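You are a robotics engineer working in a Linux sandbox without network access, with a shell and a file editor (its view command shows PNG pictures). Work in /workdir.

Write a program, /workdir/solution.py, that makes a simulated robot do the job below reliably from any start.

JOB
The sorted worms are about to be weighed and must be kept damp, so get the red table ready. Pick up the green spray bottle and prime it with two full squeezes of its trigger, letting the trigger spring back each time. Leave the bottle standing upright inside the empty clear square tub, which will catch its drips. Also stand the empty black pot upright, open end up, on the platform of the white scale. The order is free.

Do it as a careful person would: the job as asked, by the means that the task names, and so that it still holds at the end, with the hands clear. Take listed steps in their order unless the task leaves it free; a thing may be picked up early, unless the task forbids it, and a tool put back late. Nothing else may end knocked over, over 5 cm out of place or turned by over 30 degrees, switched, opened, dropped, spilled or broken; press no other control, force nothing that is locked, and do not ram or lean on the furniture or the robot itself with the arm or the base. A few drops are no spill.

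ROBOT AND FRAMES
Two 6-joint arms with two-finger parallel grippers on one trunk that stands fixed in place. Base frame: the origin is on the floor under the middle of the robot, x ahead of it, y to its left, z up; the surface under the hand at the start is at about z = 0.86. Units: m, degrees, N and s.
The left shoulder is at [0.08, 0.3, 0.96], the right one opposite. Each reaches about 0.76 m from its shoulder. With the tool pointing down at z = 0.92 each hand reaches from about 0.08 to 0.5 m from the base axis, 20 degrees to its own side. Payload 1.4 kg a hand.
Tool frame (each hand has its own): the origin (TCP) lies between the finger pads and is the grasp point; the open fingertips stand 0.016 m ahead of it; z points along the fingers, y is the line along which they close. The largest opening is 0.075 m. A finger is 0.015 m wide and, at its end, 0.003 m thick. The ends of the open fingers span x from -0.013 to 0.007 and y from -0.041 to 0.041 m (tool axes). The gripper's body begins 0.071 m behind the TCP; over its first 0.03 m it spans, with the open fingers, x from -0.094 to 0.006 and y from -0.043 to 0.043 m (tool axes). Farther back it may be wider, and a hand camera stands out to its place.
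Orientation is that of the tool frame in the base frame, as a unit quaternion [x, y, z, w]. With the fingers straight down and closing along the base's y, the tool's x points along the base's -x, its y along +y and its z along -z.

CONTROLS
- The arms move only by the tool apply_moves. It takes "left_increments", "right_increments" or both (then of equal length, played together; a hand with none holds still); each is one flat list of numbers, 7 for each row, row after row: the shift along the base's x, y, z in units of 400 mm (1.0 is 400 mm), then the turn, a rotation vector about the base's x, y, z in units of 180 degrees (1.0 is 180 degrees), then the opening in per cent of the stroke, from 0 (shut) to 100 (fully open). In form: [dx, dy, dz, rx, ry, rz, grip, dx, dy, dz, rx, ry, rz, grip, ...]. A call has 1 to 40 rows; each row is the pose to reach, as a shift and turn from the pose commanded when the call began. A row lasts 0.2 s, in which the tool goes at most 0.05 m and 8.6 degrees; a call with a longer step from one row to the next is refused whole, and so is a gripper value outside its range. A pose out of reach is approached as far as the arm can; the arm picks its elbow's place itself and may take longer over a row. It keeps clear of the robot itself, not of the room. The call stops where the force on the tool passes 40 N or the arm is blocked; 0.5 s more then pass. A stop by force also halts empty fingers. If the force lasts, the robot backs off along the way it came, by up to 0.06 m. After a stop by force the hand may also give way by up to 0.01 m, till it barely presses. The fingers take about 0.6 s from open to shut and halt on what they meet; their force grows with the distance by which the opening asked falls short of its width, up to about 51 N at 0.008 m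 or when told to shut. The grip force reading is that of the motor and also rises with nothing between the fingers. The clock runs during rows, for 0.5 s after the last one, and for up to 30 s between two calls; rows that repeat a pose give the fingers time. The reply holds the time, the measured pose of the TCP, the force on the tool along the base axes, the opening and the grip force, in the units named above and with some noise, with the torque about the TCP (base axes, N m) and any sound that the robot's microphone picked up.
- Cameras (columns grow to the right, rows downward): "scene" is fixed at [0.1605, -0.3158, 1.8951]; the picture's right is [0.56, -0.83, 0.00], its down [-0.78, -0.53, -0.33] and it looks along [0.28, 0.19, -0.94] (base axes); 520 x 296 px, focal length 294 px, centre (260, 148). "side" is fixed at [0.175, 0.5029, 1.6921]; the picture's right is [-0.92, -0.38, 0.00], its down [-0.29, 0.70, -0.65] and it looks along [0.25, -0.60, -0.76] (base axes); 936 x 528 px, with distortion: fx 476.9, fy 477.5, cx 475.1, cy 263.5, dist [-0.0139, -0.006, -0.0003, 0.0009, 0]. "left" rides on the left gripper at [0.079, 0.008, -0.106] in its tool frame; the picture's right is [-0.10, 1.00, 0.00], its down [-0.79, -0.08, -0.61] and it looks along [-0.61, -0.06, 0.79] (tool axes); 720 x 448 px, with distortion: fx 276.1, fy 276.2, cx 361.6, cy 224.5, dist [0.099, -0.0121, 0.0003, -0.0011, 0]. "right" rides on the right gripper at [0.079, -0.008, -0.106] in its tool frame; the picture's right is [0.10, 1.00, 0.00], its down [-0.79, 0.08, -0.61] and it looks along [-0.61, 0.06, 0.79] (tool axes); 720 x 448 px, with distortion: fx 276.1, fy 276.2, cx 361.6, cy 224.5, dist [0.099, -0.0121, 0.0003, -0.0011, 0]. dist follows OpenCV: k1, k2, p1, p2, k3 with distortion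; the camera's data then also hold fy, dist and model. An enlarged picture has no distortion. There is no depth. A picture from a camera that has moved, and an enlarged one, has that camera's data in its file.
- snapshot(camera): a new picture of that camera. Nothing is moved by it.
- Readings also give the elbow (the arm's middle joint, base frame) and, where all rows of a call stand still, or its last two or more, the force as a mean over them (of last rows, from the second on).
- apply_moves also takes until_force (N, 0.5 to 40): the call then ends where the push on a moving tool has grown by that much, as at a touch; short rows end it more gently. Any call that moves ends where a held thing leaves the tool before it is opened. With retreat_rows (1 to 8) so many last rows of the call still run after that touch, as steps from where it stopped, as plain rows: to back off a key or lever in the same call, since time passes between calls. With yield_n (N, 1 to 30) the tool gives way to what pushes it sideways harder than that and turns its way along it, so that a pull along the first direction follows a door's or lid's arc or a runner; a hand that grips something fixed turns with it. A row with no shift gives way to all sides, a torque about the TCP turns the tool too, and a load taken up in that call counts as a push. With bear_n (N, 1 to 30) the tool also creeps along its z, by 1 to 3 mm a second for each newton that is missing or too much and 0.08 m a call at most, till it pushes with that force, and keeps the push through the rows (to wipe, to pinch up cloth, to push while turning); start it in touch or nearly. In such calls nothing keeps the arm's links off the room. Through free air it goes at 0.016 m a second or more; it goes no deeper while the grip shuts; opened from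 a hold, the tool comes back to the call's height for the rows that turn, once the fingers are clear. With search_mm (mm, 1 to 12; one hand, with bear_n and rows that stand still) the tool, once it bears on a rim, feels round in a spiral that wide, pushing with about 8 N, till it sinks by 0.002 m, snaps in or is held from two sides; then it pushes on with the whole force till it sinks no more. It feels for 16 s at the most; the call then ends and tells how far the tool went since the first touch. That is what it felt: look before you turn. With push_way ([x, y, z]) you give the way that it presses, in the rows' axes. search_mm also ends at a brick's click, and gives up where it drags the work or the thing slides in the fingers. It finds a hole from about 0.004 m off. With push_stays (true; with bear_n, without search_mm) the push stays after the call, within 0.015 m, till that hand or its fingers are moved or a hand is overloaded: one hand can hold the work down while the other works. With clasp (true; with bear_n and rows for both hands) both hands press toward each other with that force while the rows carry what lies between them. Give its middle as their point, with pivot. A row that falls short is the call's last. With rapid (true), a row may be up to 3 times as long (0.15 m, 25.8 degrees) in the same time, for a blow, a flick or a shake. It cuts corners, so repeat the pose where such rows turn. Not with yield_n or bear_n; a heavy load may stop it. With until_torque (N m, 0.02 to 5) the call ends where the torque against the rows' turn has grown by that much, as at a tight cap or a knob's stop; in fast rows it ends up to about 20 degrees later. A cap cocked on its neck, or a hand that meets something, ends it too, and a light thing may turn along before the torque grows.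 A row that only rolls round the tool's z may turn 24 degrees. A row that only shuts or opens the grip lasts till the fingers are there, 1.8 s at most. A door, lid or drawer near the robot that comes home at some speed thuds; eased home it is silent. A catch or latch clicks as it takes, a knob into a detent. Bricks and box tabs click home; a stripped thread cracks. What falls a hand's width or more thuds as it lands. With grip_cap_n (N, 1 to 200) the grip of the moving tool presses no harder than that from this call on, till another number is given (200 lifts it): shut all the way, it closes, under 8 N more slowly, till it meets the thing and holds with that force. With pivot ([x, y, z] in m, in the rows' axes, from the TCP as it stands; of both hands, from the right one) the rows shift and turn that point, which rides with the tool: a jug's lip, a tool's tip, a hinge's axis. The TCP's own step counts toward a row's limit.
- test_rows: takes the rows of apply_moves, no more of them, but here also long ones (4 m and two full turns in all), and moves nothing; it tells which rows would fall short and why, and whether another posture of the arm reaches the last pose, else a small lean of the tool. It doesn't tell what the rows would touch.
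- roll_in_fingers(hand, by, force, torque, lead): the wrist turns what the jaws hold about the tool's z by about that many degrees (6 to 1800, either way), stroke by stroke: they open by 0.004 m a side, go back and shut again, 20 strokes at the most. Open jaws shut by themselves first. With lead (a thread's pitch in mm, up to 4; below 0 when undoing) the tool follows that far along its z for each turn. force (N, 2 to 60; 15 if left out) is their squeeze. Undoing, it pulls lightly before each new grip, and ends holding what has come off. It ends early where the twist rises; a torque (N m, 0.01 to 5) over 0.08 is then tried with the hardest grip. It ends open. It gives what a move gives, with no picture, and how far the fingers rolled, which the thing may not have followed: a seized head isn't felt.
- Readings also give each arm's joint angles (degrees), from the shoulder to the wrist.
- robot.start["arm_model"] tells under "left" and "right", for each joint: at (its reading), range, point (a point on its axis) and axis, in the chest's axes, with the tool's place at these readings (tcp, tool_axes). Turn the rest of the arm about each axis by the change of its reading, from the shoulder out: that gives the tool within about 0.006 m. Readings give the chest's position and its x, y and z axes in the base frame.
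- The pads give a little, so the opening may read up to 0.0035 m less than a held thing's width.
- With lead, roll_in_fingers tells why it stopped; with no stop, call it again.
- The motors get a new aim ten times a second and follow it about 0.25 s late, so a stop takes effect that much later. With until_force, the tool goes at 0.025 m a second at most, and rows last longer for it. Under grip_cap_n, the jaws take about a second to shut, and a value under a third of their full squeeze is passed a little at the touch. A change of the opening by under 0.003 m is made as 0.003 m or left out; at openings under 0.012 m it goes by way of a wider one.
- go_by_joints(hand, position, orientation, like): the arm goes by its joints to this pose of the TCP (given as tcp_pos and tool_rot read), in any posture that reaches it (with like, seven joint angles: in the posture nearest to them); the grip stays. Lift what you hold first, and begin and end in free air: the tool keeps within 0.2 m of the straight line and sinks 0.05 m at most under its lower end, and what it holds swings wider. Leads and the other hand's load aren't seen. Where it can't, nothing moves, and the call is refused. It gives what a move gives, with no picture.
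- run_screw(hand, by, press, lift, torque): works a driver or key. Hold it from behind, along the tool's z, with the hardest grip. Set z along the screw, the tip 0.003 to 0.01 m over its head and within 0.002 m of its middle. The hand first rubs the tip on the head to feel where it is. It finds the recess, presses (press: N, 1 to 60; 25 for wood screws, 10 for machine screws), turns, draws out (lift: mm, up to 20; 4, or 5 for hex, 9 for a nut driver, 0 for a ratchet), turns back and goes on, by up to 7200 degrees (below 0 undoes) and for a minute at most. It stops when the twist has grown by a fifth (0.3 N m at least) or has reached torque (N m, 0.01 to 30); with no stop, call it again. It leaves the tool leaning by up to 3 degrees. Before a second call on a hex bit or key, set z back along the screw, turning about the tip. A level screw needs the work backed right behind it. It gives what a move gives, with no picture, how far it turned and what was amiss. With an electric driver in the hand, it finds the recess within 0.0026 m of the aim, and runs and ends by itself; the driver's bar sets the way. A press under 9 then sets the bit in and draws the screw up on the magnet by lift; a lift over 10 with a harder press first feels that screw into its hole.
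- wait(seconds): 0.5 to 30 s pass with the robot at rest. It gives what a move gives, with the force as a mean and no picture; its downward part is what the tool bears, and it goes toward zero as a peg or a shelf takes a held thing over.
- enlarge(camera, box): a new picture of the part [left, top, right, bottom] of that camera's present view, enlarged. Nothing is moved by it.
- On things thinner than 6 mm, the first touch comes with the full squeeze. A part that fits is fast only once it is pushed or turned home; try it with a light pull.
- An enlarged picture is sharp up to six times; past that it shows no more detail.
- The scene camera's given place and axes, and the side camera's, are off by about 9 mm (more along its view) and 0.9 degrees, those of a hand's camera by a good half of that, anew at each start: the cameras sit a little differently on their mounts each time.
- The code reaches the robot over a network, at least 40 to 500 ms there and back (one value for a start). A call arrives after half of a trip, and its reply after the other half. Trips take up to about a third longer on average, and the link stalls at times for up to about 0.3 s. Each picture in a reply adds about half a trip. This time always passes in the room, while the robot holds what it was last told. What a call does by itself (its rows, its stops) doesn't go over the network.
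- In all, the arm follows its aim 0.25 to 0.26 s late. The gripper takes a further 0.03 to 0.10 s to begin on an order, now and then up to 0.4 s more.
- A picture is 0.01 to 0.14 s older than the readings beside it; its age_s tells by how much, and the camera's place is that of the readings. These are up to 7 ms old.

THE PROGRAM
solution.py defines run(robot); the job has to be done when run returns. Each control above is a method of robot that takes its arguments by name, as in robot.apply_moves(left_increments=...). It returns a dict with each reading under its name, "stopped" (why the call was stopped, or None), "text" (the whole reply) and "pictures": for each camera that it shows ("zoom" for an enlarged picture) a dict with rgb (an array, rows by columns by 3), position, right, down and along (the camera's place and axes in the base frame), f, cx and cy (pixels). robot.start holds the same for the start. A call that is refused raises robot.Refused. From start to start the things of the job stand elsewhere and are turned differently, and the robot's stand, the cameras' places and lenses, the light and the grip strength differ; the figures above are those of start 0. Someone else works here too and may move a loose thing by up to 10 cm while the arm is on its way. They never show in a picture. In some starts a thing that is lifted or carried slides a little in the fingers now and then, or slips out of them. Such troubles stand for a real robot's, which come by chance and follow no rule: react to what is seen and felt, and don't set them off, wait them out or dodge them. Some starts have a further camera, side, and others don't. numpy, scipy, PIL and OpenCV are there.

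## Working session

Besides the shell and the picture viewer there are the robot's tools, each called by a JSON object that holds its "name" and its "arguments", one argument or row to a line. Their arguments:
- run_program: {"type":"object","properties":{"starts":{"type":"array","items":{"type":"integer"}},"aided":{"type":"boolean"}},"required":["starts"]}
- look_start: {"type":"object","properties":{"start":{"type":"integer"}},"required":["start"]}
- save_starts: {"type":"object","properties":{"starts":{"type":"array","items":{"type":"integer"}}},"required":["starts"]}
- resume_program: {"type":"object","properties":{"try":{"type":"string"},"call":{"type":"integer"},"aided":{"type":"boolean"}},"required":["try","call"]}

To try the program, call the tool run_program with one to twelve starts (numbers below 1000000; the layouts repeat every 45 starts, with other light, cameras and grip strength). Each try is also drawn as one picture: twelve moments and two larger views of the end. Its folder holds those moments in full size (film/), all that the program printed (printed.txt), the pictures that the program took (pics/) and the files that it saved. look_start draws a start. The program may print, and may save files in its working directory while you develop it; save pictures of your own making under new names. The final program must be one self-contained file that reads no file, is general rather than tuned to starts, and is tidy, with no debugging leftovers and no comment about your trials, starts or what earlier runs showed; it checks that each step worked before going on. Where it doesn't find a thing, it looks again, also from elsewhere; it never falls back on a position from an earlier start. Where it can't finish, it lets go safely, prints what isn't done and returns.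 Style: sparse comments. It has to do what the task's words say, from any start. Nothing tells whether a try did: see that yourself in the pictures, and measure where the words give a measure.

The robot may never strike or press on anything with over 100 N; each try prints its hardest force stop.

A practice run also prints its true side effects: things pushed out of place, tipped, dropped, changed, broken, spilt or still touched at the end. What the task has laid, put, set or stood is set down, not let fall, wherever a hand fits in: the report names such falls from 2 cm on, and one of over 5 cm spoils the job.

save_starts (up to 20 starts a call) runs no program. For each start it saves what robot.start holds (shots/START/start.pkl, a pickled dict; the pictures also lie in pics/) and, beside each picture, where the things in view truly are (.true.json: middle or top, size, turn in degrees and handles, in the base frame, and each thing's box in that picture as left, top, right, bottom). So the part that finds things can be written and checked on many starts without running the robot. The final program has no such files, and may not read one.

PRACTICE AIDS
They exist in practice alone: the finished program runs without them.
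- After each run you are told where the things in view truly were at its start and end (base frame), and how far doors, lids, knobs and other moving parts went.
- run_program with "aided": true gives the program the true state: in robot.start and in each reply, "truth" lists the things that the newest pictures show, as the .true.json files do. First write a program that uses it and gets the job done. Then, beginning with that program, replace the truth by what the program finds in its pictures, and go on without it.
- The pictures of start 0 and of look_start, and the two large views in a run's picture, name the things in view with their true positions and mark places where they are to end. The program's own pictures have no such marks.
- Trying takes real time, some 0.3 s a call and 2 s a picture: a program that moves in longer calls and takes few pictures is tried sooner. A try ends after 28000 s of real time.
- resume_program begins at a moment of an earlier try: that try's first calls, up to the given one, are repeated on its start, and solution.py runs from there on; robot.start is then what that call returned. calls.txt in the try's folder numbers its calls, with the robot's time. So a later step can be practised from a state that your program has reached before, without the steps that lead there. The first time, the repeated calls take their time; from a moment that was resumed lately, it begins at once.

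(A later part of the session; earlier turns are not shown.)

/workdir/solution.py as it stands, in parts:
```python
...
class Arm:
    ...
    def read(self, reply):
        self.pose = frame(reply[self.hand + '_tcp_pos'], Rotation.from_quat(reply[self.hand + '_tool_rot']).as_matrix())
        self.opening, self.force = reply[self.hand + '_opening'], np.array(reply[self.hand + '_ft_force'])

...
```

```bash
cd /workdir && cat src/f_eyes.py src/g_job.py src/z_debug.py build.py
```

```text
# ---------------------------------------------------------------- finding things

WORKSPACE = (0.25, -0.65), (0.95, 0.75)
ON_TABLE = 0.02, 0.02, 0.003, 0.3, 0.3, 20
ENLARGED = 0.02, 0.02, 0.012, 1, 1, 20
FAR = 0.03, 0.03, 0.02, 4, 4, 12
NEAR = 0.01, 0.01, 0.008, 2, 2, 6
CLOSE = 0.004, 0.004, 0.004, 1.5, 1.5, 4
HELD = 0.004, 0.004, 0.007, 7, 7, 7


def track(view, name, expected, spread, pivot):
    """A thing's pose in a hand camera's picture, or None if it is not about where it is expected."""
    shape, centre = POT_CLOSE if name == 'pot' else THINGS[name].shape, apply(expected, pivot)
    shifts = grid(0.006 * round(spread[0] / 0.003), 0.006, 0.006 * np.arange(-4, 5)[abs(np.arange(-4, 5)) <= spread[2] / 0.003])
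    guesses = []
    for lean in grid(14 * (spread is HELD), 7):
        T = about(centre, from_rotvec(np.radians(lean))) @ expected
        scores = scan(shape, view, T, shifts, 0.008)
        guesses += [(scores[index], shifted(T, shifts[index])) for index in np.argsort(-scores)[:300]]
    starts = [expected]
    for _, T in sorted(guesses, key=lambda guess: -guess[0])[:300]:
        if len(starts) < 5 and all(norm(offset(T, other)[:3]) > 0.012 for other in starts):
            starts.append(T)
    T, match = best_fit(shape, [view], starts, spread, 0.008, expected, pivot)
    if name == 'bottle':
        T, match = best_fit(shape, [view], [turned(T, a) for a in (0, -15, 15)], spread, 0.004, expected, pivot)
    SHOW('track', view, name, T, match, expected, spread, pivot)
    return T if match > 0.8 * THINGS[name].match else None


class Lookout:
    """A fixed camera. Its error shows as a shift on the table, which a thing in a hand reveals."""

    def __init__(self, robot, camera):
        self.robot, self.camera = robot, camera
        self.view = View(robot.start['pictures'][camera])
        ray = self.view.pose[:3, 3] - [0.55, 0, TABLE]
        self.shift, self.doubt = np.zeros(3), 0.012 * norm(ray) ** 2 / ray[2] * (1.5 if camera == 'scene' else 0.8)

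    def refresh(self):
        self.view = View(self.robot.snapshot(camera=self.camera)['pictures'][self.camera])

    def candidates(self, name, low, high, z):
        thing = THINGS[name]
        fits = [best_fit(thing.shape, [self.view], [turned(T, a) for a in thing.turns], ON_TABLE, 0.012)
                for T in likely_places(thing.shape, self.view, low, high, z, thing.yaws, 5)]
        return sorted((item for item in fits if item[1] > 0.7 * thing.match), key=lambda item: -item[1])

    def enlarged(self, point, radius):
        middle, half = self.view.project(point), radius / self.view.pixel(point)
        box = np.clip([middle - half, middle + half], 0, self.view.size).astype(int)
        if (box[1] - box[0]).min() < 16:
            return self.view
        return View(self.robot.enlarge(camera=self.camera, box=box.ravel().tolist())['pictures']['zoom'])

    def inspect(self, name, T):
        """A closer look at a thing that seems to stand at T."""
        thing = THINGS[name]
        view = self.enlarged(apply(T, thing.shape.middle), thing.shape.radius + 0.04)
        seen, match = best_fit(thing.shape, [view], [turned(T, a) for a in thing.turns], ENLARGED, 0.012)
        SHOW(self.camera, view, name, seen, match, T)
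        return on_level(view, thing.shape, seen, T[2, 3]), match

    def find(self, name, near=None, z=TABLE):
        """A standing thing's pose and match, sought near a pose or else on the whole table; None if it is not seen."""
        area = WORKSPACE if near is None else [near[:2, 3] - self.shift[:2] + side * 0.175 for side in (-1, 1)]
        best = None, THINGS[name].match
        for T, rough in self.candidates(name, *area, z)[:3]:
            if rough > best[1] - 0.05 or best[0] is None:
                best = max(best, self.inspect(name, T), key=lambda item: item[1])
                if best[1] > THINGS[name].match + 0.15:
                    break
        return best[0] is not None and (shifted(best[0], self.shift), best[1]) or None

    def align(self, name, T):
        """Learns the shift from a thing whose pose a hand knows."""
        thing = THINGS[name]
        guess, shifts = shifted(T, -self.shift), grid(0.07, 0.007)
        guess = shifted(guess, shifts[scan(thing.shape, self.view, guess, shifts, 0.007).argmax()])
        view = self.enlarged(apply(guess, thing.shape.middle), thing.shape.radius + 0.04)
        starts = [shifted(guess, shift) for shift in grid(0.01, 0.01)]
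        seen, match = best_fit(thing.shape, [view], starts, (0.02, 0.02, 0.012, 3, 3, 6), 0.012, guess)
        SHOW(self.camera + ' align', view, name, seen, match, guess)
        if match < 0.85 * thing.match:
            return False
        ray = seen[:3, 3] - view.pose[:3, 3]
        self.shift = T[:3, 3] - seen[:3, 3] - ray * (T[2, 3] - seen[2, 3]) / ray[2]
        self.doubt = 0.004 * norm(ray) / abs(ray[2]) / match
        DBG('align', self.camera, name, match, self.shift * 1000)
        return True

    def bare(self, x, y):
        """The share of a patch of the table that looks plain red."""
        points = stack(*(ring(TABLE, r, count=16) for r in (0.02, 0.04, 0.06))) + [x, y, 0] - self.shift
        pixels = self.view.project(points)[None]
        r, g, b = sample(self.view.rgb, pixels)[0].T + 4
        smooth = np.abs(np.log(r / np.median(r))) < 0.25
        return np.mean((g < 0.68 * r) & smooth & self.view.inside(pixels[0]))


def agreed(sightings):
    """One pose from the (pose, match, doubt) of each camera: their mean where they agree, else the best match."""
    lead = max(sightings, key=lambda item: item[1])[0]
    close = [(T, doubt ** -2) for T, _, doubt in sightings if apart(T, lead) < 0.08]
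    return frame(np.average([T[:3, 3] for T, _ in close], axis=0, weights=[w for _, w in close]), lead[:3, :3])


# ---------------------------------------------------------------- the job

class Job:
    def __init__(self, robot):
        self.left, self.right = self.arms = Arm(robot, 'left'), Arm(robot, 'right')
        self.lookouts = [Lookout(robot, camera) for camera in ('scene', 'side') if camera in robot.start['pictures']]
        self.where, self.squeezes, self.load = {}, 0, None

    def clear_hands(self):
        for name, thing in THINGS.items():
            sightings = [(*found[0], lookout.doubt) for lookout in self.lookouts
                         for found in [lookout.candidates(name, *WORKSPACE, TABLE)] if found and found[0][1] > thing.match]
            if sightings:
                self.where[name] = agreed(sightings)
        for arm in self.arms:
            arm.rise(obstacles(self.where))
            self.park(arm)
            arm.calibrate()

    def park(self, arm, others=NO_BALLS):
        if arm.goal is not arm.home:
            arm.travel(arm.home, obstacles(self.where), others)

    def observe(self, *names, held=None):
        """Finds things anew with the fixed cameras, and tells which were seen."""
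        sightings = {name: [] for name in names}
        for lookout in self.lookouts:
            lookout.refresh()
            if held:
                lookout.align(*held)
            for name in names:
                last = self.where.get(name)
                found = last is not None and lookout.find(name, last, self.level(name, last)) or lookout.find(name)
                if found:
                    sightings[name].append((*found, lookout.doubt))
        self.where.update({name: agreed(found) for name, found in sightings.items() if found})
        DBG('observe', self.where, {k: len(v) for k, v in sightings.items()})
        return {name for name in names if sightings[name]}

    def level(self, name, T):
        """The height at which a thing would stand at T."""
        if name == 'pot' and 'scale' in self.where and apart(T, self.where['scale']) < 0.1:
            return TABLE + PLATFORM[2]
        if name == 'bottle' and 'tub' in self.where and apart(T, self.where['tub']) < 0.08:
            return TABLE + TUB_FLOOR
        return TABLE

    def bare(self, x, y):
        return max(lookout.bare(x, y) for lookout in self.lookouts)

    def sight(self, arm, name, grasp, spread):
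        T = track(arm.look(), name, self.where[name], spread, grasp.pose[:3, 3])
        if T is None:
            raise Setback(f'the {arm.hand} camera does not see the {name} where it was')
        self.where[name] = T
        return T

    def first_look(self, arm, name, grasp):
        T, blocks = self.where[name] @ grasp.pose, obstacles(self.where)
        middle = self.where[name][:3, 3]
        off = wrap(heading_of(T) - bearing(middle - arm.base))
        options = []
        for ease, closer, higher in itertools.product((0, 0.25, 0.5, 1), (0, 0.03, 0.06), (0, 0.04, 0.08)):
            P = about(middle, spin('z', -ease * off)) @ stand_off(T, (grasp.far[0] - closer, grasp.far[1] + higher))
            if arm.room(P) > 4:
                options.append((ease + 10 * (closer + higher) + 5 * ramp(arm.gap(P, blocks), 0.055, 0.01), P))
        if not options:
            raise Setback(f'no place from which to look at the {name}')
        arm.travel(min(options, key=lambda option: option[0])[1], blocks)
        self.sight(arm, name, grasp, FAR)

    def take(self, name, choose):
        """Grasps a thing in the way that choose gives as (arm, grasp), and lifts it."""
        arm, grasp = choose()
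        for _ in range(3):
            self.first_look(arm, name, grasp)
            looker, (arm, grasp) = arm, choose()
            if arm is looker:
                break
            self.park(looker)
        DBG('take', name, arm.hand, grasp)
        arm.grip = 100 * grasp.opening / STROKE
        arm.travel(stand_off(self.where[name] @ grasp.pose, grasp.near), obstacles(self.where))
        for _ in range(3):
            near = stand_off(self.sight(arm, name, grasp, NEAR) @ grasp.pose, grasp.near)
            strayed = norm(offset(arm.pose, near)[:3])
            arm.settle(near, 0.003)
            if strayed < 0.02:
                break
        self.close_in(arm, name, grasp)
        seen = self.where[name]
        lean = np.cross(seen[:3, 2], UP)
        upright = about(arm.pose[:3, 3], from_rotvec(lean)) @ seen
        held = inv(arm.pose) @ standing(*upright[:2, 3], bearing(upright[:, 0]), self.level(name, seen))
        seen = inv(arm.pose) @ seen
        arm.set_grip(0)
        DBG('shut', arm.opening)
        self.load = Load(arm, name, grasp, held, seen)
        self.check_load()
        arm.load = placed(self.load.held, THINGS[name].balls)
        arm.lift(THINGS[name].weight, 0.035)
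        self.check_load()

    def close_in(self, arm, name, grasp):
        """Brings the open fingers round a thing, guided by the hand's camera."""
        arm.at_work = grasp
        for _ in range(4):
            arm.settle(self.where[name] @ grasp.pose)
            error = offset(arm.pose, self.sight(arm, name, grasp, CLOSE) @ grasp.pose)
            DBG('grasp error', error[:3] * 1000, np.degrees(error[3:]))
            if norm(error[:3]) < 0.0035:
                return
        if norm(error[:3]) > 0.007:
            raise Setback(f'the {arm.hand} hand does not get to its place on the {name}')

    def check_load(self):
        """Looks at what the hand holds and takes note if it has slid."""
        arm, name, grasp, held, seen = self.load
        T = track(arm.look(), name, arm.pose @ seen, HELD, inv(seen)[:3, 3])
        if not grasp.width[0] < arm.opening < grasp.width[1] or T is None:
            raise Setback(f'the {name} is not held well')
        now = inv(arm.pose) @ T
        DBG('load', arm.opening, (inv(seen)[:3, 3] - inv(now)[:3, 3]) * 1000, np.degrees(offset(arm.pose @ seen, T)[3:]))
        self.load = self.load._replace(held=now @ inv(seen) @ held, seen=now)
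        self.where[name] = arm.pose @ self.load.held

    def carry(self, T):
        arm, name = self.load[:2]
        arm.travel(T @ inv(self.load.held), obstacles(self.where, name))
        self.check_load()
        arm.settle(T @ inv(self.load.held), 0.005)
        self.where[name] = arm.pose @ self.load.held

    def best_target(self, targets):
        arm, name, grasp, held, _ = self.load
        yaw = bearing(self.where[name][:, 0])
        options = by_cost((cost + 0.003 * abs(wrap(bearing(T[:, 0]) - yaw)), T) for cost, T in targets)
        target = best_place(arm, grasp, held, options, obstacles(self.where, name))[1]
        if target is None:
            raise Setback(f'no place in reach for the {name}')
        return target

    def put(self, targets, above, support=None):
        """Sets the load down on the best of targets(), having looked from above it whether the support is still there."""
        arm, name = self.load[:2]
        target = self.best_target(targets())
        for _ in range(4):
            self.carry(shifted(target, above * UP))
            if support is None:
                break
            if not self.observe(support, held=(name, self.where[name])):
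                raise Setback(f'the {support} is not seen')
            hovering, target = target, self.best_target(targets())
            if apart(hovering, target) < 0.035:
                break
        T = target @ inv(self.load.held)
        arm.settle(shifted(T, above * UP), 0.004)
        if arm.settle(shifted(T, 0.02 * UP), 0.004) > 0.025:
            raise Setback(f'the {name} does not come down')
        arm.lower(T)
        self.where[name], self.load = target, None
        self.withdraw(arm)

    def withdraw(self, arm, others=NO_BALLS):
        """Opens the hand, backs it away from its work and parks it."""
        if arm.at_work:
            grasp, arm.at_work = arm.at_work, None
            arm.set_grip(grasp.opening)
            arm.unload()
            DBG('let go', offset(arm.goal, arm.pose)[:3] * 1000)
            arm.play([stand_off(arm.goal, np.multiply(grasp.near, 1.2))])
        arm.grip = 100
        self.park(arm, others)

    def recover(self):
        """Frees both hands after a setback; what is held is set down first."""
        if self.load and not len(self.load.arm.load):
            self.load = None
        holder = self.load and self.load.arm
        for arm in self.arms:
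            if arm is not holder:
                self.withdraw(arm, holder.balls(holder.pose) if holder else NO_BALLS)
        if holder:
            name = self.load.name
            spots = by_cost(free_spots(self.where, name, self.bare))[:40]
            self.put(lambda: [(cost, standing(x, y, yaw)) for cost, x, y in spots for yaw in range(0, 360, 15)], 0.035)

    def transfer(self, name, targets, above=0.035, support=None):
        self.take(name, lambda: possible(best_transfer(self.arms, self.where, name, targets())[1:]))
        self.put(targets, above, support)

    def prime_and_stow(self):
        self.take('bottle', lambda: possible((ways_to_take([self.right], self.where, 'bottle', HOLDS) + [(0, None, None)])[0][1:]))
        self.prime()
        self.put(lambda: tub_targets(self.where), TUB_HEIGHT + 0.03, 'tub')

    def prime(self):
        """Works the trigger with the left hand while the right one holds the bottle."""
        left, right = self.arms
        _, T, pitch = priming_place(left, right, self.load.held, self.where)
        if T is None:
            raise Setback('no place where both hands reach the bottle')
        self.carry(T)
        pinch, others = pinch_grasp(pitch), right.balls(right.pose)
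        left.travel(stand_off(self.where['bottle'] @ pinch.pose, pinch.far), obstacles(self.where), others)
        left.settle(backed(self.sight(left, 'bottle', pinch, FAR) @ pinch.pose, 0.045), 0.003)
        self.sight(left, 'bottle', pinch, NEAR)
        while self.squeezes < 2:
            self.close_in(left, 'bottle', pinch)
            clicked = 'click' in left.set_grip(0)['text']
            DBG('squeezed', left.opening, clicked)
            full = clicked or pinch.width[0] < left.opening < pinch.width[1]
            left.set_grip(STROKE)
            if not full:
                raise Setback('the trigger did not go all the way')
            self.squeezes += 1
        self.withdraw(left, others)
        self.check_load()

    def bottle_in_tub(self):
        return apart(self.where['bottle'], self.where['tub']) < 0.055

    def pot_on_scale(self):
        return (np.abs(apply(inv(self.where['scale']), self.where['pot'][:3, 3]) - PLATFORM)[:2] < [0.052, 0.02]).all()

    def left_to_do(self):
        known = set(self.where)
        steps = {'prime the bottle': self.squeezes >= 2,
                 'stand the bottle in the tub': known >= {'bottle', 'tub'} and self.bottle_in_tub(),
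                 'stand the pot on the scale': known >= {'pot', 'scale'} and self.pot_on_scale()}
        return [step for step, done in steps.items() if not done]

    def advance(self):
        """Takes the next step toward what is left to do."""
        if self.squeezes < 2:
            ways = ways_to_take([self.right], self.where, 'bottle', HOLDS)
            if ways and ways[0][0] < 2.5:
                self.prime_and_stow()
            else:
                places = turning_targets(self.right, self.where, self.bare)
                self.transfer('bottle', lambda: places)
        elif not self.bottle_in_tub():
            self.transfer('bottle', lambda: tub_targets(self.where), TUB_HEIGHT + 0.03, 'tub')
        else:
            self.transfer('pot', lambda: platform_targets(self.where), support='scale')


Load = namedtuple('Load', 'arm name grasp held seen')


def possible(way):
    if way[0] is None:
        raise Setback('no grasp in reach')
    return way


def run(robot):
    job = Job(robot)
    job.clear_hands()
    for _ in range(12):
        try:
            job.recover()
            missing = set(THINGS) - job.observe(*THINGS)
            if missing:
                print('Not seen:', *missing)
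                return
            if not job.left_to_do():
                print('The job is done.')
                return
            job.advance()
        except Setback as setback:
            print('Setback:', setback)
    print('Not done:', ', '.join(job.left_to_do()))

np.set_printoptions(precision=1,suppress=True,linewidth=200)
_S=dict(n=0,t=0,calls=0,truth={})
def LOG(arm,part,reply):
    _S['t']=reply.get('time',_S['t'])
    if part is not None:
        import pickle
        _S.setdefault('moves',[]).append(dict(t=_S['t'],hand=arm.hand,aim=arm.joints(part[-1])[0],read=arm.joints(arm.pose)[0],pose=arm.pose,goal=arm.goal,w=arm.weight,load=len(arm.load),force=arm.force,torque=reply[arm.hand+'_wrist_torque'],trim=arm.trim,opening=arm.opening,n=len(part),lever=(arm.pose[:3,3]-arm.skeleton(arm.joints(arm.pose)[0])[:3])@spin('z',arm.joints(arm.pose)[0][0])[:,0]))
        pickle.dump(_S['moves'],open('moves.pkl','wb'))
    if 'out of reach' in reply['text']: print('  OUT OF REACH',[l for l in reply['text'].split('\n') if 'reach' in l][:1])
    if reply.get('stopped'): print('  STOPPED',reply['stopped'])
    for l in reply['text'].split('\n'):
        if not any(l.startswith(k) for k in('time','left','right','chest')) and l.strip() and part is not None: print('  TEXT',l[:200])
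    for t in reply.get('truth',None) or []:
        if t['name'] in('water mister','black pot') and part is None:
            new=(t.get('centre'),t.get('yaw'),t.get('tilt'),t.get('foot_top_z'))
            if _S['truth'].get(t['name'])!=new: print('    truth',t['name'][:5],*new)
            _S['truth'][t['name']]=new
def _fmt(a):
    if isinstance(a,dict): return '{'+' '.join(f'{k}:{_fmt(v)}' for k,v in a.items())+'}'
    if isinstance(a,np.ndarray) and a.shape==(4,4): return f'({a[0,3]:.3f},{a[1,3]:.3f},{a[2,3]:.3f} y{bearing(a[:,0]):.0f} t{tilt(a):.0f})'
    if isinstance(a,Grasp): return f'z{a.pose[2,3]:.3f} a{wrap(heading_of(a.pose)):.0f} p{-np.degrees(np.arcsin(a.pose[2,2])):.0f}'
    if isinstance(a,float): return f'{a:.4g}'
    return str(a)
def DBG(*a): print(f"{_S['t']:.0f}s",*map(_fmt,a),flush=True)
_init=View.__init__
def _keep(self,picture,pose=None): _init(self,picture,pose); self.picture=picture
View.__init__=_keep
def SHOW(tag,view,name,T,match,expected,spread=None,pivot=None):
    shape=POT_CLOSE if name=='pot' and spread else THINGS[name].shape; _S['n']+=1
    import pickle
    pickle.dump(dict(tag=tag,picture={**view.picture,'rgb':cv2.imencode('.jpg',view.picture['rgb'],[1,97])[1]},pose=view.pose,name=name,T=T,match=match,expected=expected,spread=spread,pivot=pivot),open(f"v{_S['n']:03d}.pkl",'wb'))
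    im=(255*np.clip(view.rgb[:,:,::-1]/255,0,1)**.7).astype(np.uint8).copy()
    if T is not None:
        X,n,c=shape.outline(view,T,4)
        for u in view.project(apply(T,X)):
            if abs(u).max()<5000: cv2.circle(im,tuple(np.round(u).astype(int).tolist()),1,(255,255,0),-1)
    if tag.startswith('track'): im=im[::-1,::-1].copy()
    im=cv2.resize(im,(520,320),interpolation=cv2.INTER_AREA)
    cv2.putText(im,f"{_S['n']} {_S['t']:.0f}s {tag} {name} {match:.2f}",(4,18),0,.6,(0,255,255),2)
    cv2.imwrite(f"v{_S['n']:03d}_{tag.split()[0]}.jpg",im)
    print(f"   #{_S['n']} {tag} {name} {match:.2f} {_fmt(T)} d{offset(expected,T)[:3]*1000}")
_run=run
def run(robot):
    import io,contextlib,traceback,sys
    with open('log.txt','w') as f, contextlib.redirect_stdout(f):
        try: _run(robot)
        except Exception: traceback.print_exc(file=f)
    print(open('log.txt').read().strip().split('\n')[-1][-200:])
import sys,glob,re
files=sorted(glob.glob('src/[a-y]_*.py'))
src=''.join(open(f).read() for f in files)
if sys.argv[1:]==['final']:
    src='\n'.join(l for l in src.split('\n') if not re.match(r'\s*(LOG|DBG|SHOW)\(',l))
else:
    src+=open('src/z_debug.py').read()+''.join(open(f).read() for f in sys.argv[1:])
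open('solution.py','w').write(src.rstrip()+'\n')
```

```bash
cd /workdir && python3 build.py && cat l.sh m.py sub.py p1.py && python3 -c "import ast;ast.parse(open('solution.py').read())"
```

```text
#!/bin/bash
# l.sh RUN [pattern]: compact log
d=$(ls -d runs/$1* | tail -1)
grep -v 'TEXT stops so far\|TEXT stopped\|# *[0-9]* \(scene\|side\) \(bottle\|pot\|scale\|tub\) 0.[5-9]\|^    [a-z~^]*[.(~]' $d/log.txt | grep -e "${2:-.}" | cut -c1-190
import sys,glob,cv2,numpy as np
# m.py RUNGLOB first last [cols]
d=sorted(glob.glob('runs/'+sys.argv[1]+'*'))[-1]
fs=sorted(glob.glob(d+'/v[0-9]*.jpg'))
if ',' in sys.argv[2]: want=[int(x) for x in sys.argv[2].split(',') if x]; cols=int(sys.argv[3]) if len(sys.argv)>3 else 3
else: want=range(int(sys.argv[2]),int(sys.argv[3])+1); cols=int(sys.argv[4]) if len(sys.argv)>4 else 3
ims=[cv2.imread(f) for f in fs if int(f.split('/')[-1][1:4]) in want]
while len(ims)%cols: ims.append(ims[0]*0)
cv2.imwrite('view/m.jpg',np.vstack([np.hstack(ims[i:i+cols]) for i in range(0,len(ims),cols)]))
print(d,len(ims))
def sub(f,a,b):
    f='/workdir/src/'+f if '/' not in f else f
    s=open(f).read(); assert s.count(a)==1,(f,a,s.count(a)); open(f,'w').write(s.replace(a,b))
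from dev import *
def desc(arm,g,T):
    P=T@g.pose; return f"{arm.hand[0]} z{g.pose[2,3]:.2f} a{wrap(heading_of(g.pose)):.0f} p{-np.degrees(np.arcsin(g.pose[2,2])):.0f} h{wrap(heading_of(P)-bearing(P[:3,3]-arm.base)):.0f}"
bare=lambda x,y:1
for n in [n for n in SHOTS if n<45 or n==50][int(sys.argv[1])::2]:
    t0=time.time(); r=Fake(n); L,R=Arm(r,'left'),Arm(r,'right'); W=layout(n); d=W['bottle'][:3,3]-R.base
    s=f"{n:2} d{norm(d[:2]):.2f} al{wrap(bearing(W['bottle'][:,0])-bearing(d)):4.0f}"
    for k in range(4):
        w=ways_to_take([R],W,'bottle',HOLDS)
        if w and w[0][0]<2.5: break
        tg=turning_targets(R,W,bare); c,arm,g=best_transfer([L,R],W,'bottle',tg)
        if arm is None: s+=' NONE'; break
        s+=f' [{c:.1f} '+desc(arm,g,W['bottle']); W['bottle']=best_place(arm,g,inv(g.pose),tg,obstacles(W,'bottle'))[1]; s+=f" >{W['bottle'][0,3]:.2f},{W['bottle'][1,3]:.2f}]"
    if w:
        g=w[0][2]; R.load=placed(inv(g.pose),THINGS['bottle'].balls); c,T,p=priming_place(L,R,inv(g.pose),W); R.load=NO_BALLS
        s+=f' hold {w[0][0]:.1f} prime {c:.1f} {T[0,3]:.2f},{T[1,3]:.2f},{T[2,3]-TABLE:.2f} y{bearing(T[:,0]):.0f}'
        c,W['bottle']=best_place(R,g,inv(g.pose),tub_targets(W),obstacles(W,'bottle')); s+=f' tub {c:.1f}'
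    for k in range(2):
        tg=platform_targets(W); c,arm,g=best_transfer([L,R],W,'pot',tg)
        if arm: s+=f' | pot {c:.1f} '+desc(arm,g,W['pot']); break
        tg=staging_targets([L,R],W,bare); c,arm,g=best_transfer([L,R],W,'pot',tg); W['pot']=best_place(arm,g,inv(g.pose),tg,obstacles(W,'pot'))[1]; s+=' | STAGE'
    print(s,f'{time.time()-t0:.0f}s',flush=True)
```

{"name": "run_program", "arguments": {
  "starts": [0,1,2,3],
  "aided": true
}}

```text
start 0: the program ran to its end; ended at 296 s after 175 calls; force stops 0; side effects: none; picture: runs/025_start0/film.png
truly, at the start (base frame, m): water mister middle [0.727, -0.163, 0.972], turned -95.0 degrees; water mister trigger middle [0.73, -0.132, 1.04], turned to -0.0 degrees (shut 0.0, open 20.0); weigh tub top [0.421, -0.44, 0.864], turned -55.0 degrees; black pot middle [0.512, 0.267, 0.936], turned -154.0 degrees; scale platform top [0.487, 0.019, 0.889], turned -61.0 degrees; clear weighing tub middle [0.421, -0.44, 0.899], turned -55.0 degrees; tare key middle [0.446, -0.097, 0.882], slid to -0.0 (shut 0.0, open 0.002); scale power key middle [0.367, 0.044, 0.882], slid to -0.0 (shut 0.0, open 0.002); scale middle [0.466, 0.007, 0.875], turned -61.0 degrees
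truly, at the end (base frame, m): water mister middle [0.435, -0.438, 0.976], turned -171.0 degrees; water mister trigger middle [0.465, -0.433, 1.044], turned to -0.0 degrees (shut 0.0, open 20.0); weigh tub top [0.422, -0.44, 0.864], turned -55.0 degrees; black pot middle [0.491, 0.019, 0.966], turned 178.0 degrees; clear weighing tub middle [0.422, -0.44, 0.899], turned -55.0 degrees
truly, parts that move: water mister trigger turns from 0 (shut) to 20 (open) degrees: -0 at the start, -0 to 20 on the way, -0 at the end; tare key slides from 0 (shut) to 2 (open) mm: -0 at the start, -0 to -0 on the way, -0 at the end; scale power key slides from 0 (shut) to 2 (open) mm: -0 at the start, -0 to -0 on the way, -0 at the end; small lamp turns from -30 (shut) to 30 (open) degrees: 0 at the start, 0 to 0 on the way, 0 at the end; small lamp knob turns from 0 (shut) to 90 (open) degrees: 90 at the start, 90 to 90 on the way, 90 at the end; big lamp turns from -30 (shut) to 30 (open) degrees: -0 at the start, -0 to -0 on the way, -0 at the end
The job is done.

start 1: the program ran to its end; ended at 122 s after 58 calls; force stops 0; side effects: mister tipped; picture: runs/025_start1/film.png
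truly, at the start (base frame, m): water mister middle [0.824, -0.174, 0.972], turned -100.0 degrees; water mister trigger middle [0.83, -0.143, 1.04], turned to -0.0 degrees (shut 0.0, open 20.0); weigh tub top [0.535, -0.436, 0.864], turned 11.0 degrees; black pot middle [0.481, 0.341, 0.936], turned -45.0 degrees; scale platform top [0.713, 0.089, 0.889], turned 105.0 degrees; clear weighing tub middle [0.535, -0.436, 0.899], turned 11.0 degrees
truly, at the end (base frame, m): water mister middle [0.915, -0.161, 0.882], turned -89.0 degrees; water mister trigger middle [0.982, -0.129, 0.876], turned to -0.0 degrees (shut 0.0, open 20.0); weigh tub top [0.535, -0.436, 0.864], turned 11.0 degrees; black pot middle [0.481, 0.341, 0.936], turned -45.0 degrees; scale platform top [0.713, 0.089, 0.889], turned 105.0 degrees
truly, parts that move: water mister trigger turns from 0 (shut) to 20 (open) degrees: -0 at the start, -0 to -0 on the way, -0 at the end; scale power key slides from 0 (shut) to 2 (open) mm: -0 at the start, -0 to -0 on the way, -0 at the end; tare key slides from 0 (shut) to 2 (open) mm: -0 at the start, -0 to -0 on the way, -0 at the end; small lamp turns from -30 (shut) to 30 (open) degrees: 0 at the start, 0 to 0 on the way, 0 at the end
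Not seen: bottle

start 2: the program ran to its end; ended at 263 s after 161 calls; force stops 0; side effects: none; picture: runs/025_start2/film.png
truly, at the start (base frame, m): water mister middle [0.821, -0.161, 0.972], turned -67.0 degrees; water mister trigger middle [0.809, -0.133, 1.04], turned to -0.0 degrees (shut 0.0, open 20.0); weigh tub top [0.522, -0.243, 0.864], turned 109.0 degrees; black pot middle [0.439, 0.328, 0.936], turned -95.0 degrees; scale platform top [0.587, 0.07, 0.889], turned 22.0 degrees; scale middle [0.596, 0.047, 0.875], turned 22.0 degrees; clear weighing tub middle [0.522, -0.243, 0.899], turned 109.0 degrees; scale power key middle [0.547, -0.047, 0.882], slid to -0.0 (shut 0.0, open 0.002); tare key middle [0.697, 0.015, 0.882], slid to -0.0 (shut 0.0, open 0.002)
truly, at the end (base frame, m): water mister middle [0.821, -0.161, 0.972], turned -67.0 degrees; water mister trigger middle [0.809, -0.133, 1.04], turned to -0.0 degrees (shut 0.0, open 20.0); weigh tub top [0.522, -0.243, 0.864], turned 109.0 degrees; black pot middle [0.439, 0.328, 0.936], turned -95.0 degrees; scale platform top [0.587, 0.07, 0.889], turned 22.0 degrees; clear weighing tub middle [0.522, -0.243, 0.899], turned 109.0 degrees; scale power key middle [0.547, -0.047, 0.882], slid to -0.0 (shut 0.0, open 0.002); tare key middle [0.697, 0.015, 0.882], slid to -0.0 (shut 0.0, open 0.002); big lamp cord middle [0.964, -0.261, 1.347]; small lamp middle [0.788, -0.352, 1.449], turned to 0.0 degrees (shut -30.0, open 30.0); scale middle [0.596, 0.047, 0.875], turned 22.0 degrees
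truly, parts that move: water mister trigger turns from 0 (shut) to 20 (open) degrees: -0 at the start, -0 to -0 on the way, -0 at the end; scale power key slides from 0 (shut) to 2 (open) mm: -0 at the start, -0 to -0 on the way, -0 at the end; tare key slides from 0 (shut) to 2 (open) mm: -0 at the start, -0 to -0 on the way, -0 at the end; small lamp turns from -30 (shut) to 30 (open) degrees: 0 at the start, 0 to 0 on the way, 0 at the end
Not done: prime the bottle, stand the bottle in the tub, stand the pot on the scale

start 3: the program ran to its end; ended at 344 s after 238 calls; force stops 0; side effects: none; picture: runs/025_start3/film.png
truly, at the start (base frame, m): water mister middle [0.744, -0.107, 0.972], turned 8.0 degrees; water mister trigger middle [0.713, -0.111, 1.04], turned to -0.0 degrees (shut 0.0, open 20.0); weigh tub top [0.462, -0.33, 0.864], turned -96.0 degrees; black pot middle [0.383, 0.167, 0.936], turned 9.0 degrees; scale platform top [0.652, 0.076, 0.889], turned 98.0 degrees; clear weighing tub middle [0.462, -0.33, 0.899], turned -96.0 degrees
truly, at the end (base frame, m): water mister middle [0.465, -0.318, 0.976], turned -138.0 degrees; black pot middle [0.654, 0.076, 0.966], turned -21.0 degrees; scale platform top [0.652, 0.076, 0.889], turned 98.0 degrees
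truly, parts that move: water mister trigger turns from 0 (shut) to 20 (open) degrees: -0 at the start, -0 to 20 on the way, -0 at the end; scale power key slides from 0 (shut) to 2 (open) mm: -0 at the start, -0 to -0 on the way, -0 at the end; tare key slides from 0 (shut) to 2 (open) mm: -0 at the start, -0 to -0 on the way, -0 at the end; small lamp turns from -30 (shut) to 30 (open) degrees: 0 at the start, 0 to 0 on the way, 0 at the end; small lamp knob turns from 0 (shut) to 90 (open) degrees: 90 at the start, 90 to 90 on the way, 90 at the end
The job is done.
```

```bash
cd /workdir && ./l.sh 025_start1 | head -80; echo ------; ./l.sh 025_start2 | head -90
```

```text
    truth water [0.824, -0.174, 0.972] -100.0 0 [0.86, 1.085]
    truth black [0.481, 0.341, 0.936] -45.0 0 [0.86, 1.013]
20s calibrate left 0.9096 [-3.   1.2  2.8]
29s calibrate right 0.9246 [3.1 1.5 4.2]
29s observe {bottle:(0.827,-0.177,0.860 y81 t0) pot:(0.487,0.344,0.860 y-1 t0) scale:(0.741,0.099,0.860 y104 t0) tub:(0.539,-0.426,0.860 y11 t0)} {bottle:2 pot:2 scale:2 tub:2}
   #9 track bottle 0.63 (0.821,-0.187,0.880 y80 t3) d[ -5.4 -10.3  19.8]
46s take bottle right z0.142 a-70 p-9
   #10 track bottle 0.62 (0.822,-0.185,0.878 y80 t4) d[ 0.3  2.1 -2.5]
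   #11 track bottle 0.45 (0.821,-0.184,0.875 y79 t4) d[-1.   1.1 -2.7]
55s grasp error [ 0.7  1.8 -2.1] [-0.3  0.5 -0.3]
57s shut 0.0278
    truth water [0.825, -0.174, 0.973] -98.0 1 [0.86, 1.085]
   #12 track bottle 0.40 (0.820,-0.185,0.876 y81 t4) d[-0.7 -1.4 -0.3]
57s load 0.0278 [-1.2 -1.1 -0.2] [-0.1  0.7  1.4]
  STOPPED stopped in row 6 (right hand): the arm was blocked; the commanded pose is now the measured one
Setback: stopped in row 6 (right hand): the arm was blocked; the commanded pose is now the measured one
  STOPPED stopped in row 24 (right hand): the arm was blocked; the commanded pose is now the measured one
Setback: stopped in row 24 (right hand): the arm was blocked; the commanded pose is now the measured one
  STOPPED stopped in row 13 (right hand): the arm was blocked; the commanded pose is now the measured one
Setback: stopped in row 13 (right hand): the arm was blocked; the commanded pose is now the measured one
  STOPPED stopped in row 13 (right hand): the arm was blocked; the commanded pose is now the measured one
Setback: stopped in row 13 (right hand): the arm was blocked; the commanded pose is now the measured one
  STOPPED stopped in row 13 (right hand): the arm was blocked; the commanded pose is now the measured one
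Setback: stopped in row 13 (right hand): the arm was blocked; the commanded pose is now the measured one
  STOPPED stopped in row 13 (right hand): the held thing left the tool; the commanded pose is now the measured one
Setback: stopped in row 13 (right hand): the held thing left the tool; the commanded pose is now the measured one
96s let go [ 0.  -0.1  0. ]
   #13 scene bottle 0.26 (0.929,-0.080,0.854 y89 t0) d[ 0.3  1.2 -5.7]
   #14 scene bottle 0.15 (0.851,-0.151,0.857 y-8 t1) d[-2.2  1.5 -3.4]
   #15 scene bottle 0.26 (0.929,-0.082,0.852 y89 t0) d[ 2.  -0.5 -8.1]
   #16 scene bottle 0.14 (0.968,0.182,0.861 y168 t1) d[ 0.9 -0.1  1.5]
   #17 scene bottle 0.15 (0.953,0.253,0.857 y22 t0) d[-2.6 -1.1 -2.7]
   #21 side bottle 0.18 (0.852,-0.253,0.856 y-111 t1) d[-0.5 -1.  -3.6]
   #22 side bottle 0.17 (0.829,-0.190,0.861 y-89 t0) d[-4.9  7.4  1. ]
   #23 side bottle 0.17 (0.853,-0.253,0.857 y-114 t1) d[ 0.4 -2.6 -3.2]
105s observe {bottle:(0.813,-0.178,0.861 y81 t1) pot:(0.486,0.345,0.860 y-3 t0) scale:(0.741,0.099,0.860 y105 t0) tub:(0.539,-0.425,0.860 y11 t0)} {bottle:0 pot:2 scale:2 tub:2}
Not seen: bottle
------
    truth water [0.821, -0.161, 0.972] -67.0 0 [0.86, 1.085]
    truth black [0.439, 0.328, 0.936] -95.0 0 [0.86, 1.013]
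22s calibrate left 0.9226 [ 3.3  2.4 -1.5]
30s calibrate right 0.9224 [-1.2  5.1 -1.5]
30s observe {bottle:(0.816,-0.169,0.861 y113 t0) pot:(0.429,0.326,0.860 y-1 t0) scale:(0.586,0.045,0.862 y23 t0) tub:(0.516,-0.245,0.859 y18 t0)} {bottle:2 pot:2 scale:2 tub:2}
   #9 track bottle 0.22 (0.824,-0.165,0.856 y114 t1) d[ 7.7  4.7 -5. ]
Setback: the right camera does not see the bottle where it was
51s observe {bottle:(0.816,-0.169,0.861 y113 t0) pot:(0.429,0.326,0.860 y-2 t0) scale:(0.586,0.045,0.862 y23 t0) tub:(0.516,-0.245,0.859 y18 t0)} {bottle:2 pot:2 scale:2 tub:2}
   #18 track bottle 0.19 (0.823,-0.166,0.855 y113 t0) d[ 7.4  2.8 -5.3]
Setback: the right camera does not see the bottle where it was
71s observe {bottle:(0.816,-0.169,0.861 y113 t0) pot:(0.429,0.326,0.860 y-1 t0) scale:(0.586,0.045,0.863 y22 t0) tub:(0.516,-0.245,0.859 y18 t0)} {bottle:2 pot:2 scale:2 tub:2}
   #27 track bottle 0.23 (0.822,-0.167,0.856 y113 t1) d[ 6.5  2.2 -4.9]
Setback: the right camera does not see the bottle where it was
91s observe {bottle:(0.816,-0.169,0.861 y113 t0) pot:(0.429,0.326,0.860 y-3 t0) scale:(0.586,0.045,0.863 y23 t0) tub:(0.516,-0.245,0.859 y18 t0)} {bottle:2 pot:2 scale:2 tub:2}
   #36 track bottle 0.22 (0.824,-0.165,0.856 y113 t0) d[ 8.2  4.3 -5.2]
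Setback: the right camera does not see the bottle where it was
111s observe {bottle:(0.816,-0.169,0.861 y113 t0) pot:(0.429,0.326,0.859 y-1 t0) scale:(0.586,0.045,0.862 y23 t0) tub:(0.516,-0.245,0.859 y18 t0)} {bottle:2 pot:2 scale:2 tub:2}
   #45 track bottle 0.22 (0.823,-0.165,0.856 y114 t1) d[ 6.7  4.8 -5.2]
Setback: the right camera does not see the bottle where it was
131s observe {bottle:(0.816,-0.169,0.861 y113 t0) pot:(0.429,0.326,0.860 y-2 t0) scale:(0.586,0.045,0.863 y22 t0) tub:(0.516,-0.245,0.859 y18 t0)} {bottle:2 pot:2 scale:2 tub:2}
   #54 track bottle 0.21 (0.822,-0.166,0.856 y114 t0) d[ 6.5  3.3 -5. ]
Setback: the right camera does not see the bottle where it was
151s observe {bottle:(0.816,-0.169,0.861 y113 t0) pot:(0.429,0.326,0.860 y-1 t0) scale:(0.586,0.045,0.863 y23 t0) tub:(0.516,-0.245,0.859 y18 t0)} {bottle:2 pot:2 scale:2 tub:2}
   #63 track bottle 0.19 (0.824,-0.167,0.856 y114 t0) d[ 7.7  2.2 -4.9]
Setback: the right camera does not see the bottle where it was
171s observe {bottle:(0.816,-0.169,0.861 y113 t0) pot:(0.429,0.326,0.860 y-2 t0) scale:(0.586,0.045,0.863 y23 t0) tub:(0.516,-0.245,0.859 y18 t0)} {bottle:2 pot:2 scale:2 tub:2}
   #72 track bottle 0.22 (0.823,-0.166,0.856 y113 t1) d[ 6.7  3.2 -4.8]
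Setback: the right camera does not see the bottle where it was
191s observe {bottle:(0.816,-0.169,0.861 y113 t0) pot:(0.429,0.326,0.860 y-1 t0) scale:(0.586,0.045,0.863 y23 t0) tub:(0.516,-0.245,0.859 y18 t0)} {bottle:2 pot:2 scale:2 tub:2}
   #81 track bottle 0.21 (0.822,-0.165,0.855 y114 t1) d[ 5.7  4.3 -5.5]
Setback: the right camera does not see the bottle where it was
210s observe {bottle:(0.816,-0.169,0.861 y113 t0) pot:(0.429,0.326,0.859 y-1 t0) scale:(0.586,0.045,0.863 y22 t0) tub:(0.516,-0.245,0.859 y18 t0)} {bottle:2 pot:2 scale:2 tub:2}
   #90 track bottle 0.22 (0.823,-0.165,0.856 y114 t0) d[ 7.4  4.3 -4.8]
Setback: the right camera does not see the bottle where it was
229s observe {bottle:(0.816,-0.169,0.861 y113 t0) pot:(0.429,0.326,0.859 y-4 t0) scale:(0.586,0.045,0.862 y22 t0) tub:(0.516,-0.245,0.859 y18 t0)} {bottle:2 pot:2 scale:2 tub:2}
   #99 track bottle 0.23 (0.825,-0.164,0.856 y114 t0) d[ 9.5  5.4 -4.6]
Setback: the right camera does not see the bottle where it was
250s observe {bottle:(0.816,-0.169,0.861 y113 t0) pot:(0.429,0.326,0.860 y-1 t0) scale:(0.586,0.045,0.862 y23 t0) tub:(0.516,-0.245,0.859 y18 t0)} {bottle:2 pot:2 scale:2 tub:2}
   #108 track bottle 0.23 (0.824,-0.166,0.856 y113 t0) d[ 8.   3.5 -5.2]
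Setback: the right camera does not see the bottle where it was
Not done: prime the bottle, stand the bottle in the tub, stand the pot on the scale
```

```bash
cd /workdir && python3 m.py 025_start2 9,18 2 && cp view/m.jpg view/m2.jpg && python3 m.py 025_start1 9,10,11,12 2 && cat mv.py && python3 mv.py 025_start1 54 100
```

```text
runs/025_start2 2
runs/025_start1 4
import sys,pickle,glob,numpy as np
np.set_printoptions(precision=1,suppress=True,linewidth=220)
d=sorted(glob.glob('runs/'+sys.argv[1]+'*'))[-1]
for m in pickle.load(open(d+'/moves.pkl','rb')):
    if float(sys.argv[2])<=m['t']<=float(sys.argv[3]):
        print(f"{m['t']:.1f} {m['hand'][0]} n{m['n']} w{m['w']:.1f} read",m['read'],'aim-read',m['aim']-m['read'],'err',(m['pose'][:3,3]-m['goal'][:3,3])*1000,'F',m['force'],'lev',m['lever']*100)
55.1 r n9 w0.0 read [  9.   68.4  31.6 -21.7   1.3  -2.8] aim-read [ 0.2  1.2 -1.7  1.5 -0.3 -0.2] err [-1.7 -0.3 -0.6] F [-10.2  -1.5   0.9] lev [73.8 49.3 24.4]
57.4 r n3 w0.0 read [  9.1  68.7  30.6 -20.7   1.2  -3. ] aim-read [ 0.2  1.  -0.7  0.4 -0.2 -0.1] err [-0.8  0.4  0.8] F [-6.4 -2.2  0.9] lev [73.9 49.3 24.4]
62.1 r n14 w6.0 read [  9.2  68.3  28.8 -18.8   1.   -3.1] aim-read [ 0.1 -2.7 -2.2 -7.9 -0.  -0. ] err [-0.1  0.9  0.4] F [15.6  2.4 -5.8] lev [74.  49.4 24.4]
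64.6 r n6 w6.0 read [  9.1  68.4  26.7 -12.8   1.   -3. ] aim-read [ 0.2 -3.8 -3.3 -9.7 -0.  -0.1] err [  0.9   0.3 -31.1] F [6.1 0.6 0.3] lev [74.1 49.5 24.4]
72.0 r n24 w6.0 read [ 15.   42.4  74.  -32.5 -10.5  -5.1] aim-read [ -0.1  -2.4  -3.2 -13.9   0.4  -0.1] err [ -3.5  -0.7 -29.3] F [ 0.6  0.5 -0.5] lev [64.4 46.6 24. ]
77.3 r n13 w6.0 read [ 14.9  42.9  72.9 -31.9 -10.4  -5.1] aim-read [ -0.1  -2.9  -2.1 -14.6   0.3  -0. ] err [ -0.6  -0.2 -29. ] F [ 1.7 -0.6 -2. ] lev [64.7 46.7 24. ]
82.6 r n13 w6.0 read [ 14.9  42.8  73.1 -31.8 -10.2  -5.1] aim-read [  0.   -2.8  -2.3 -14.6   0.1  -0.1] err [ -1.   -0.4 -29. ] F [ 0.9  0.2 -3.2] lev [64.7 46.7 24. ]
87.8 r n13 w6.0 read [ 14.9  43.   72.9 -32.  -10.3  -5.1] aim-read [ -0.1  -3.   -2.1 -14.4   0.2  -0.1] err [ -0.5   0.1 -29. ] F [ 0.6  1.  -2.8] lev [64.7 46.7 24. ]
93.1 r n13 w6.0 read [ 14.8  40.7  71.5 -45.5 -10.1  -5.3] aim-read [ 0.1 -0.7 -0.7 -0.9  0.   0.1] err [-6.5 -2.6 64.5] F [-0.2  0.   0.5] lev [64.1 46.8 23.5]
96.0 r n3 w0.0 read [ 14.8  40.7  71.5 -45.5 -10.1  -5.3] aim-read [ 0.  0. -0.  0. -0. -0.] err [ 0.  -0.1  0. ] F [0.8 0.8 0.1] lev [64.1 46.8 23.5]
98.9 r n10 w0.0 read [ 17.1  24.5  98.8 -55.8 -12.2  -6. ] aim-read [ 0.3 -0.7  0.4 -0.6 -0.2 -0.2] err [ 3.5 -0.7 -6. ] F [ 5.7  1.3 -1.1] lev [55.5 44.5 23.4]
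```

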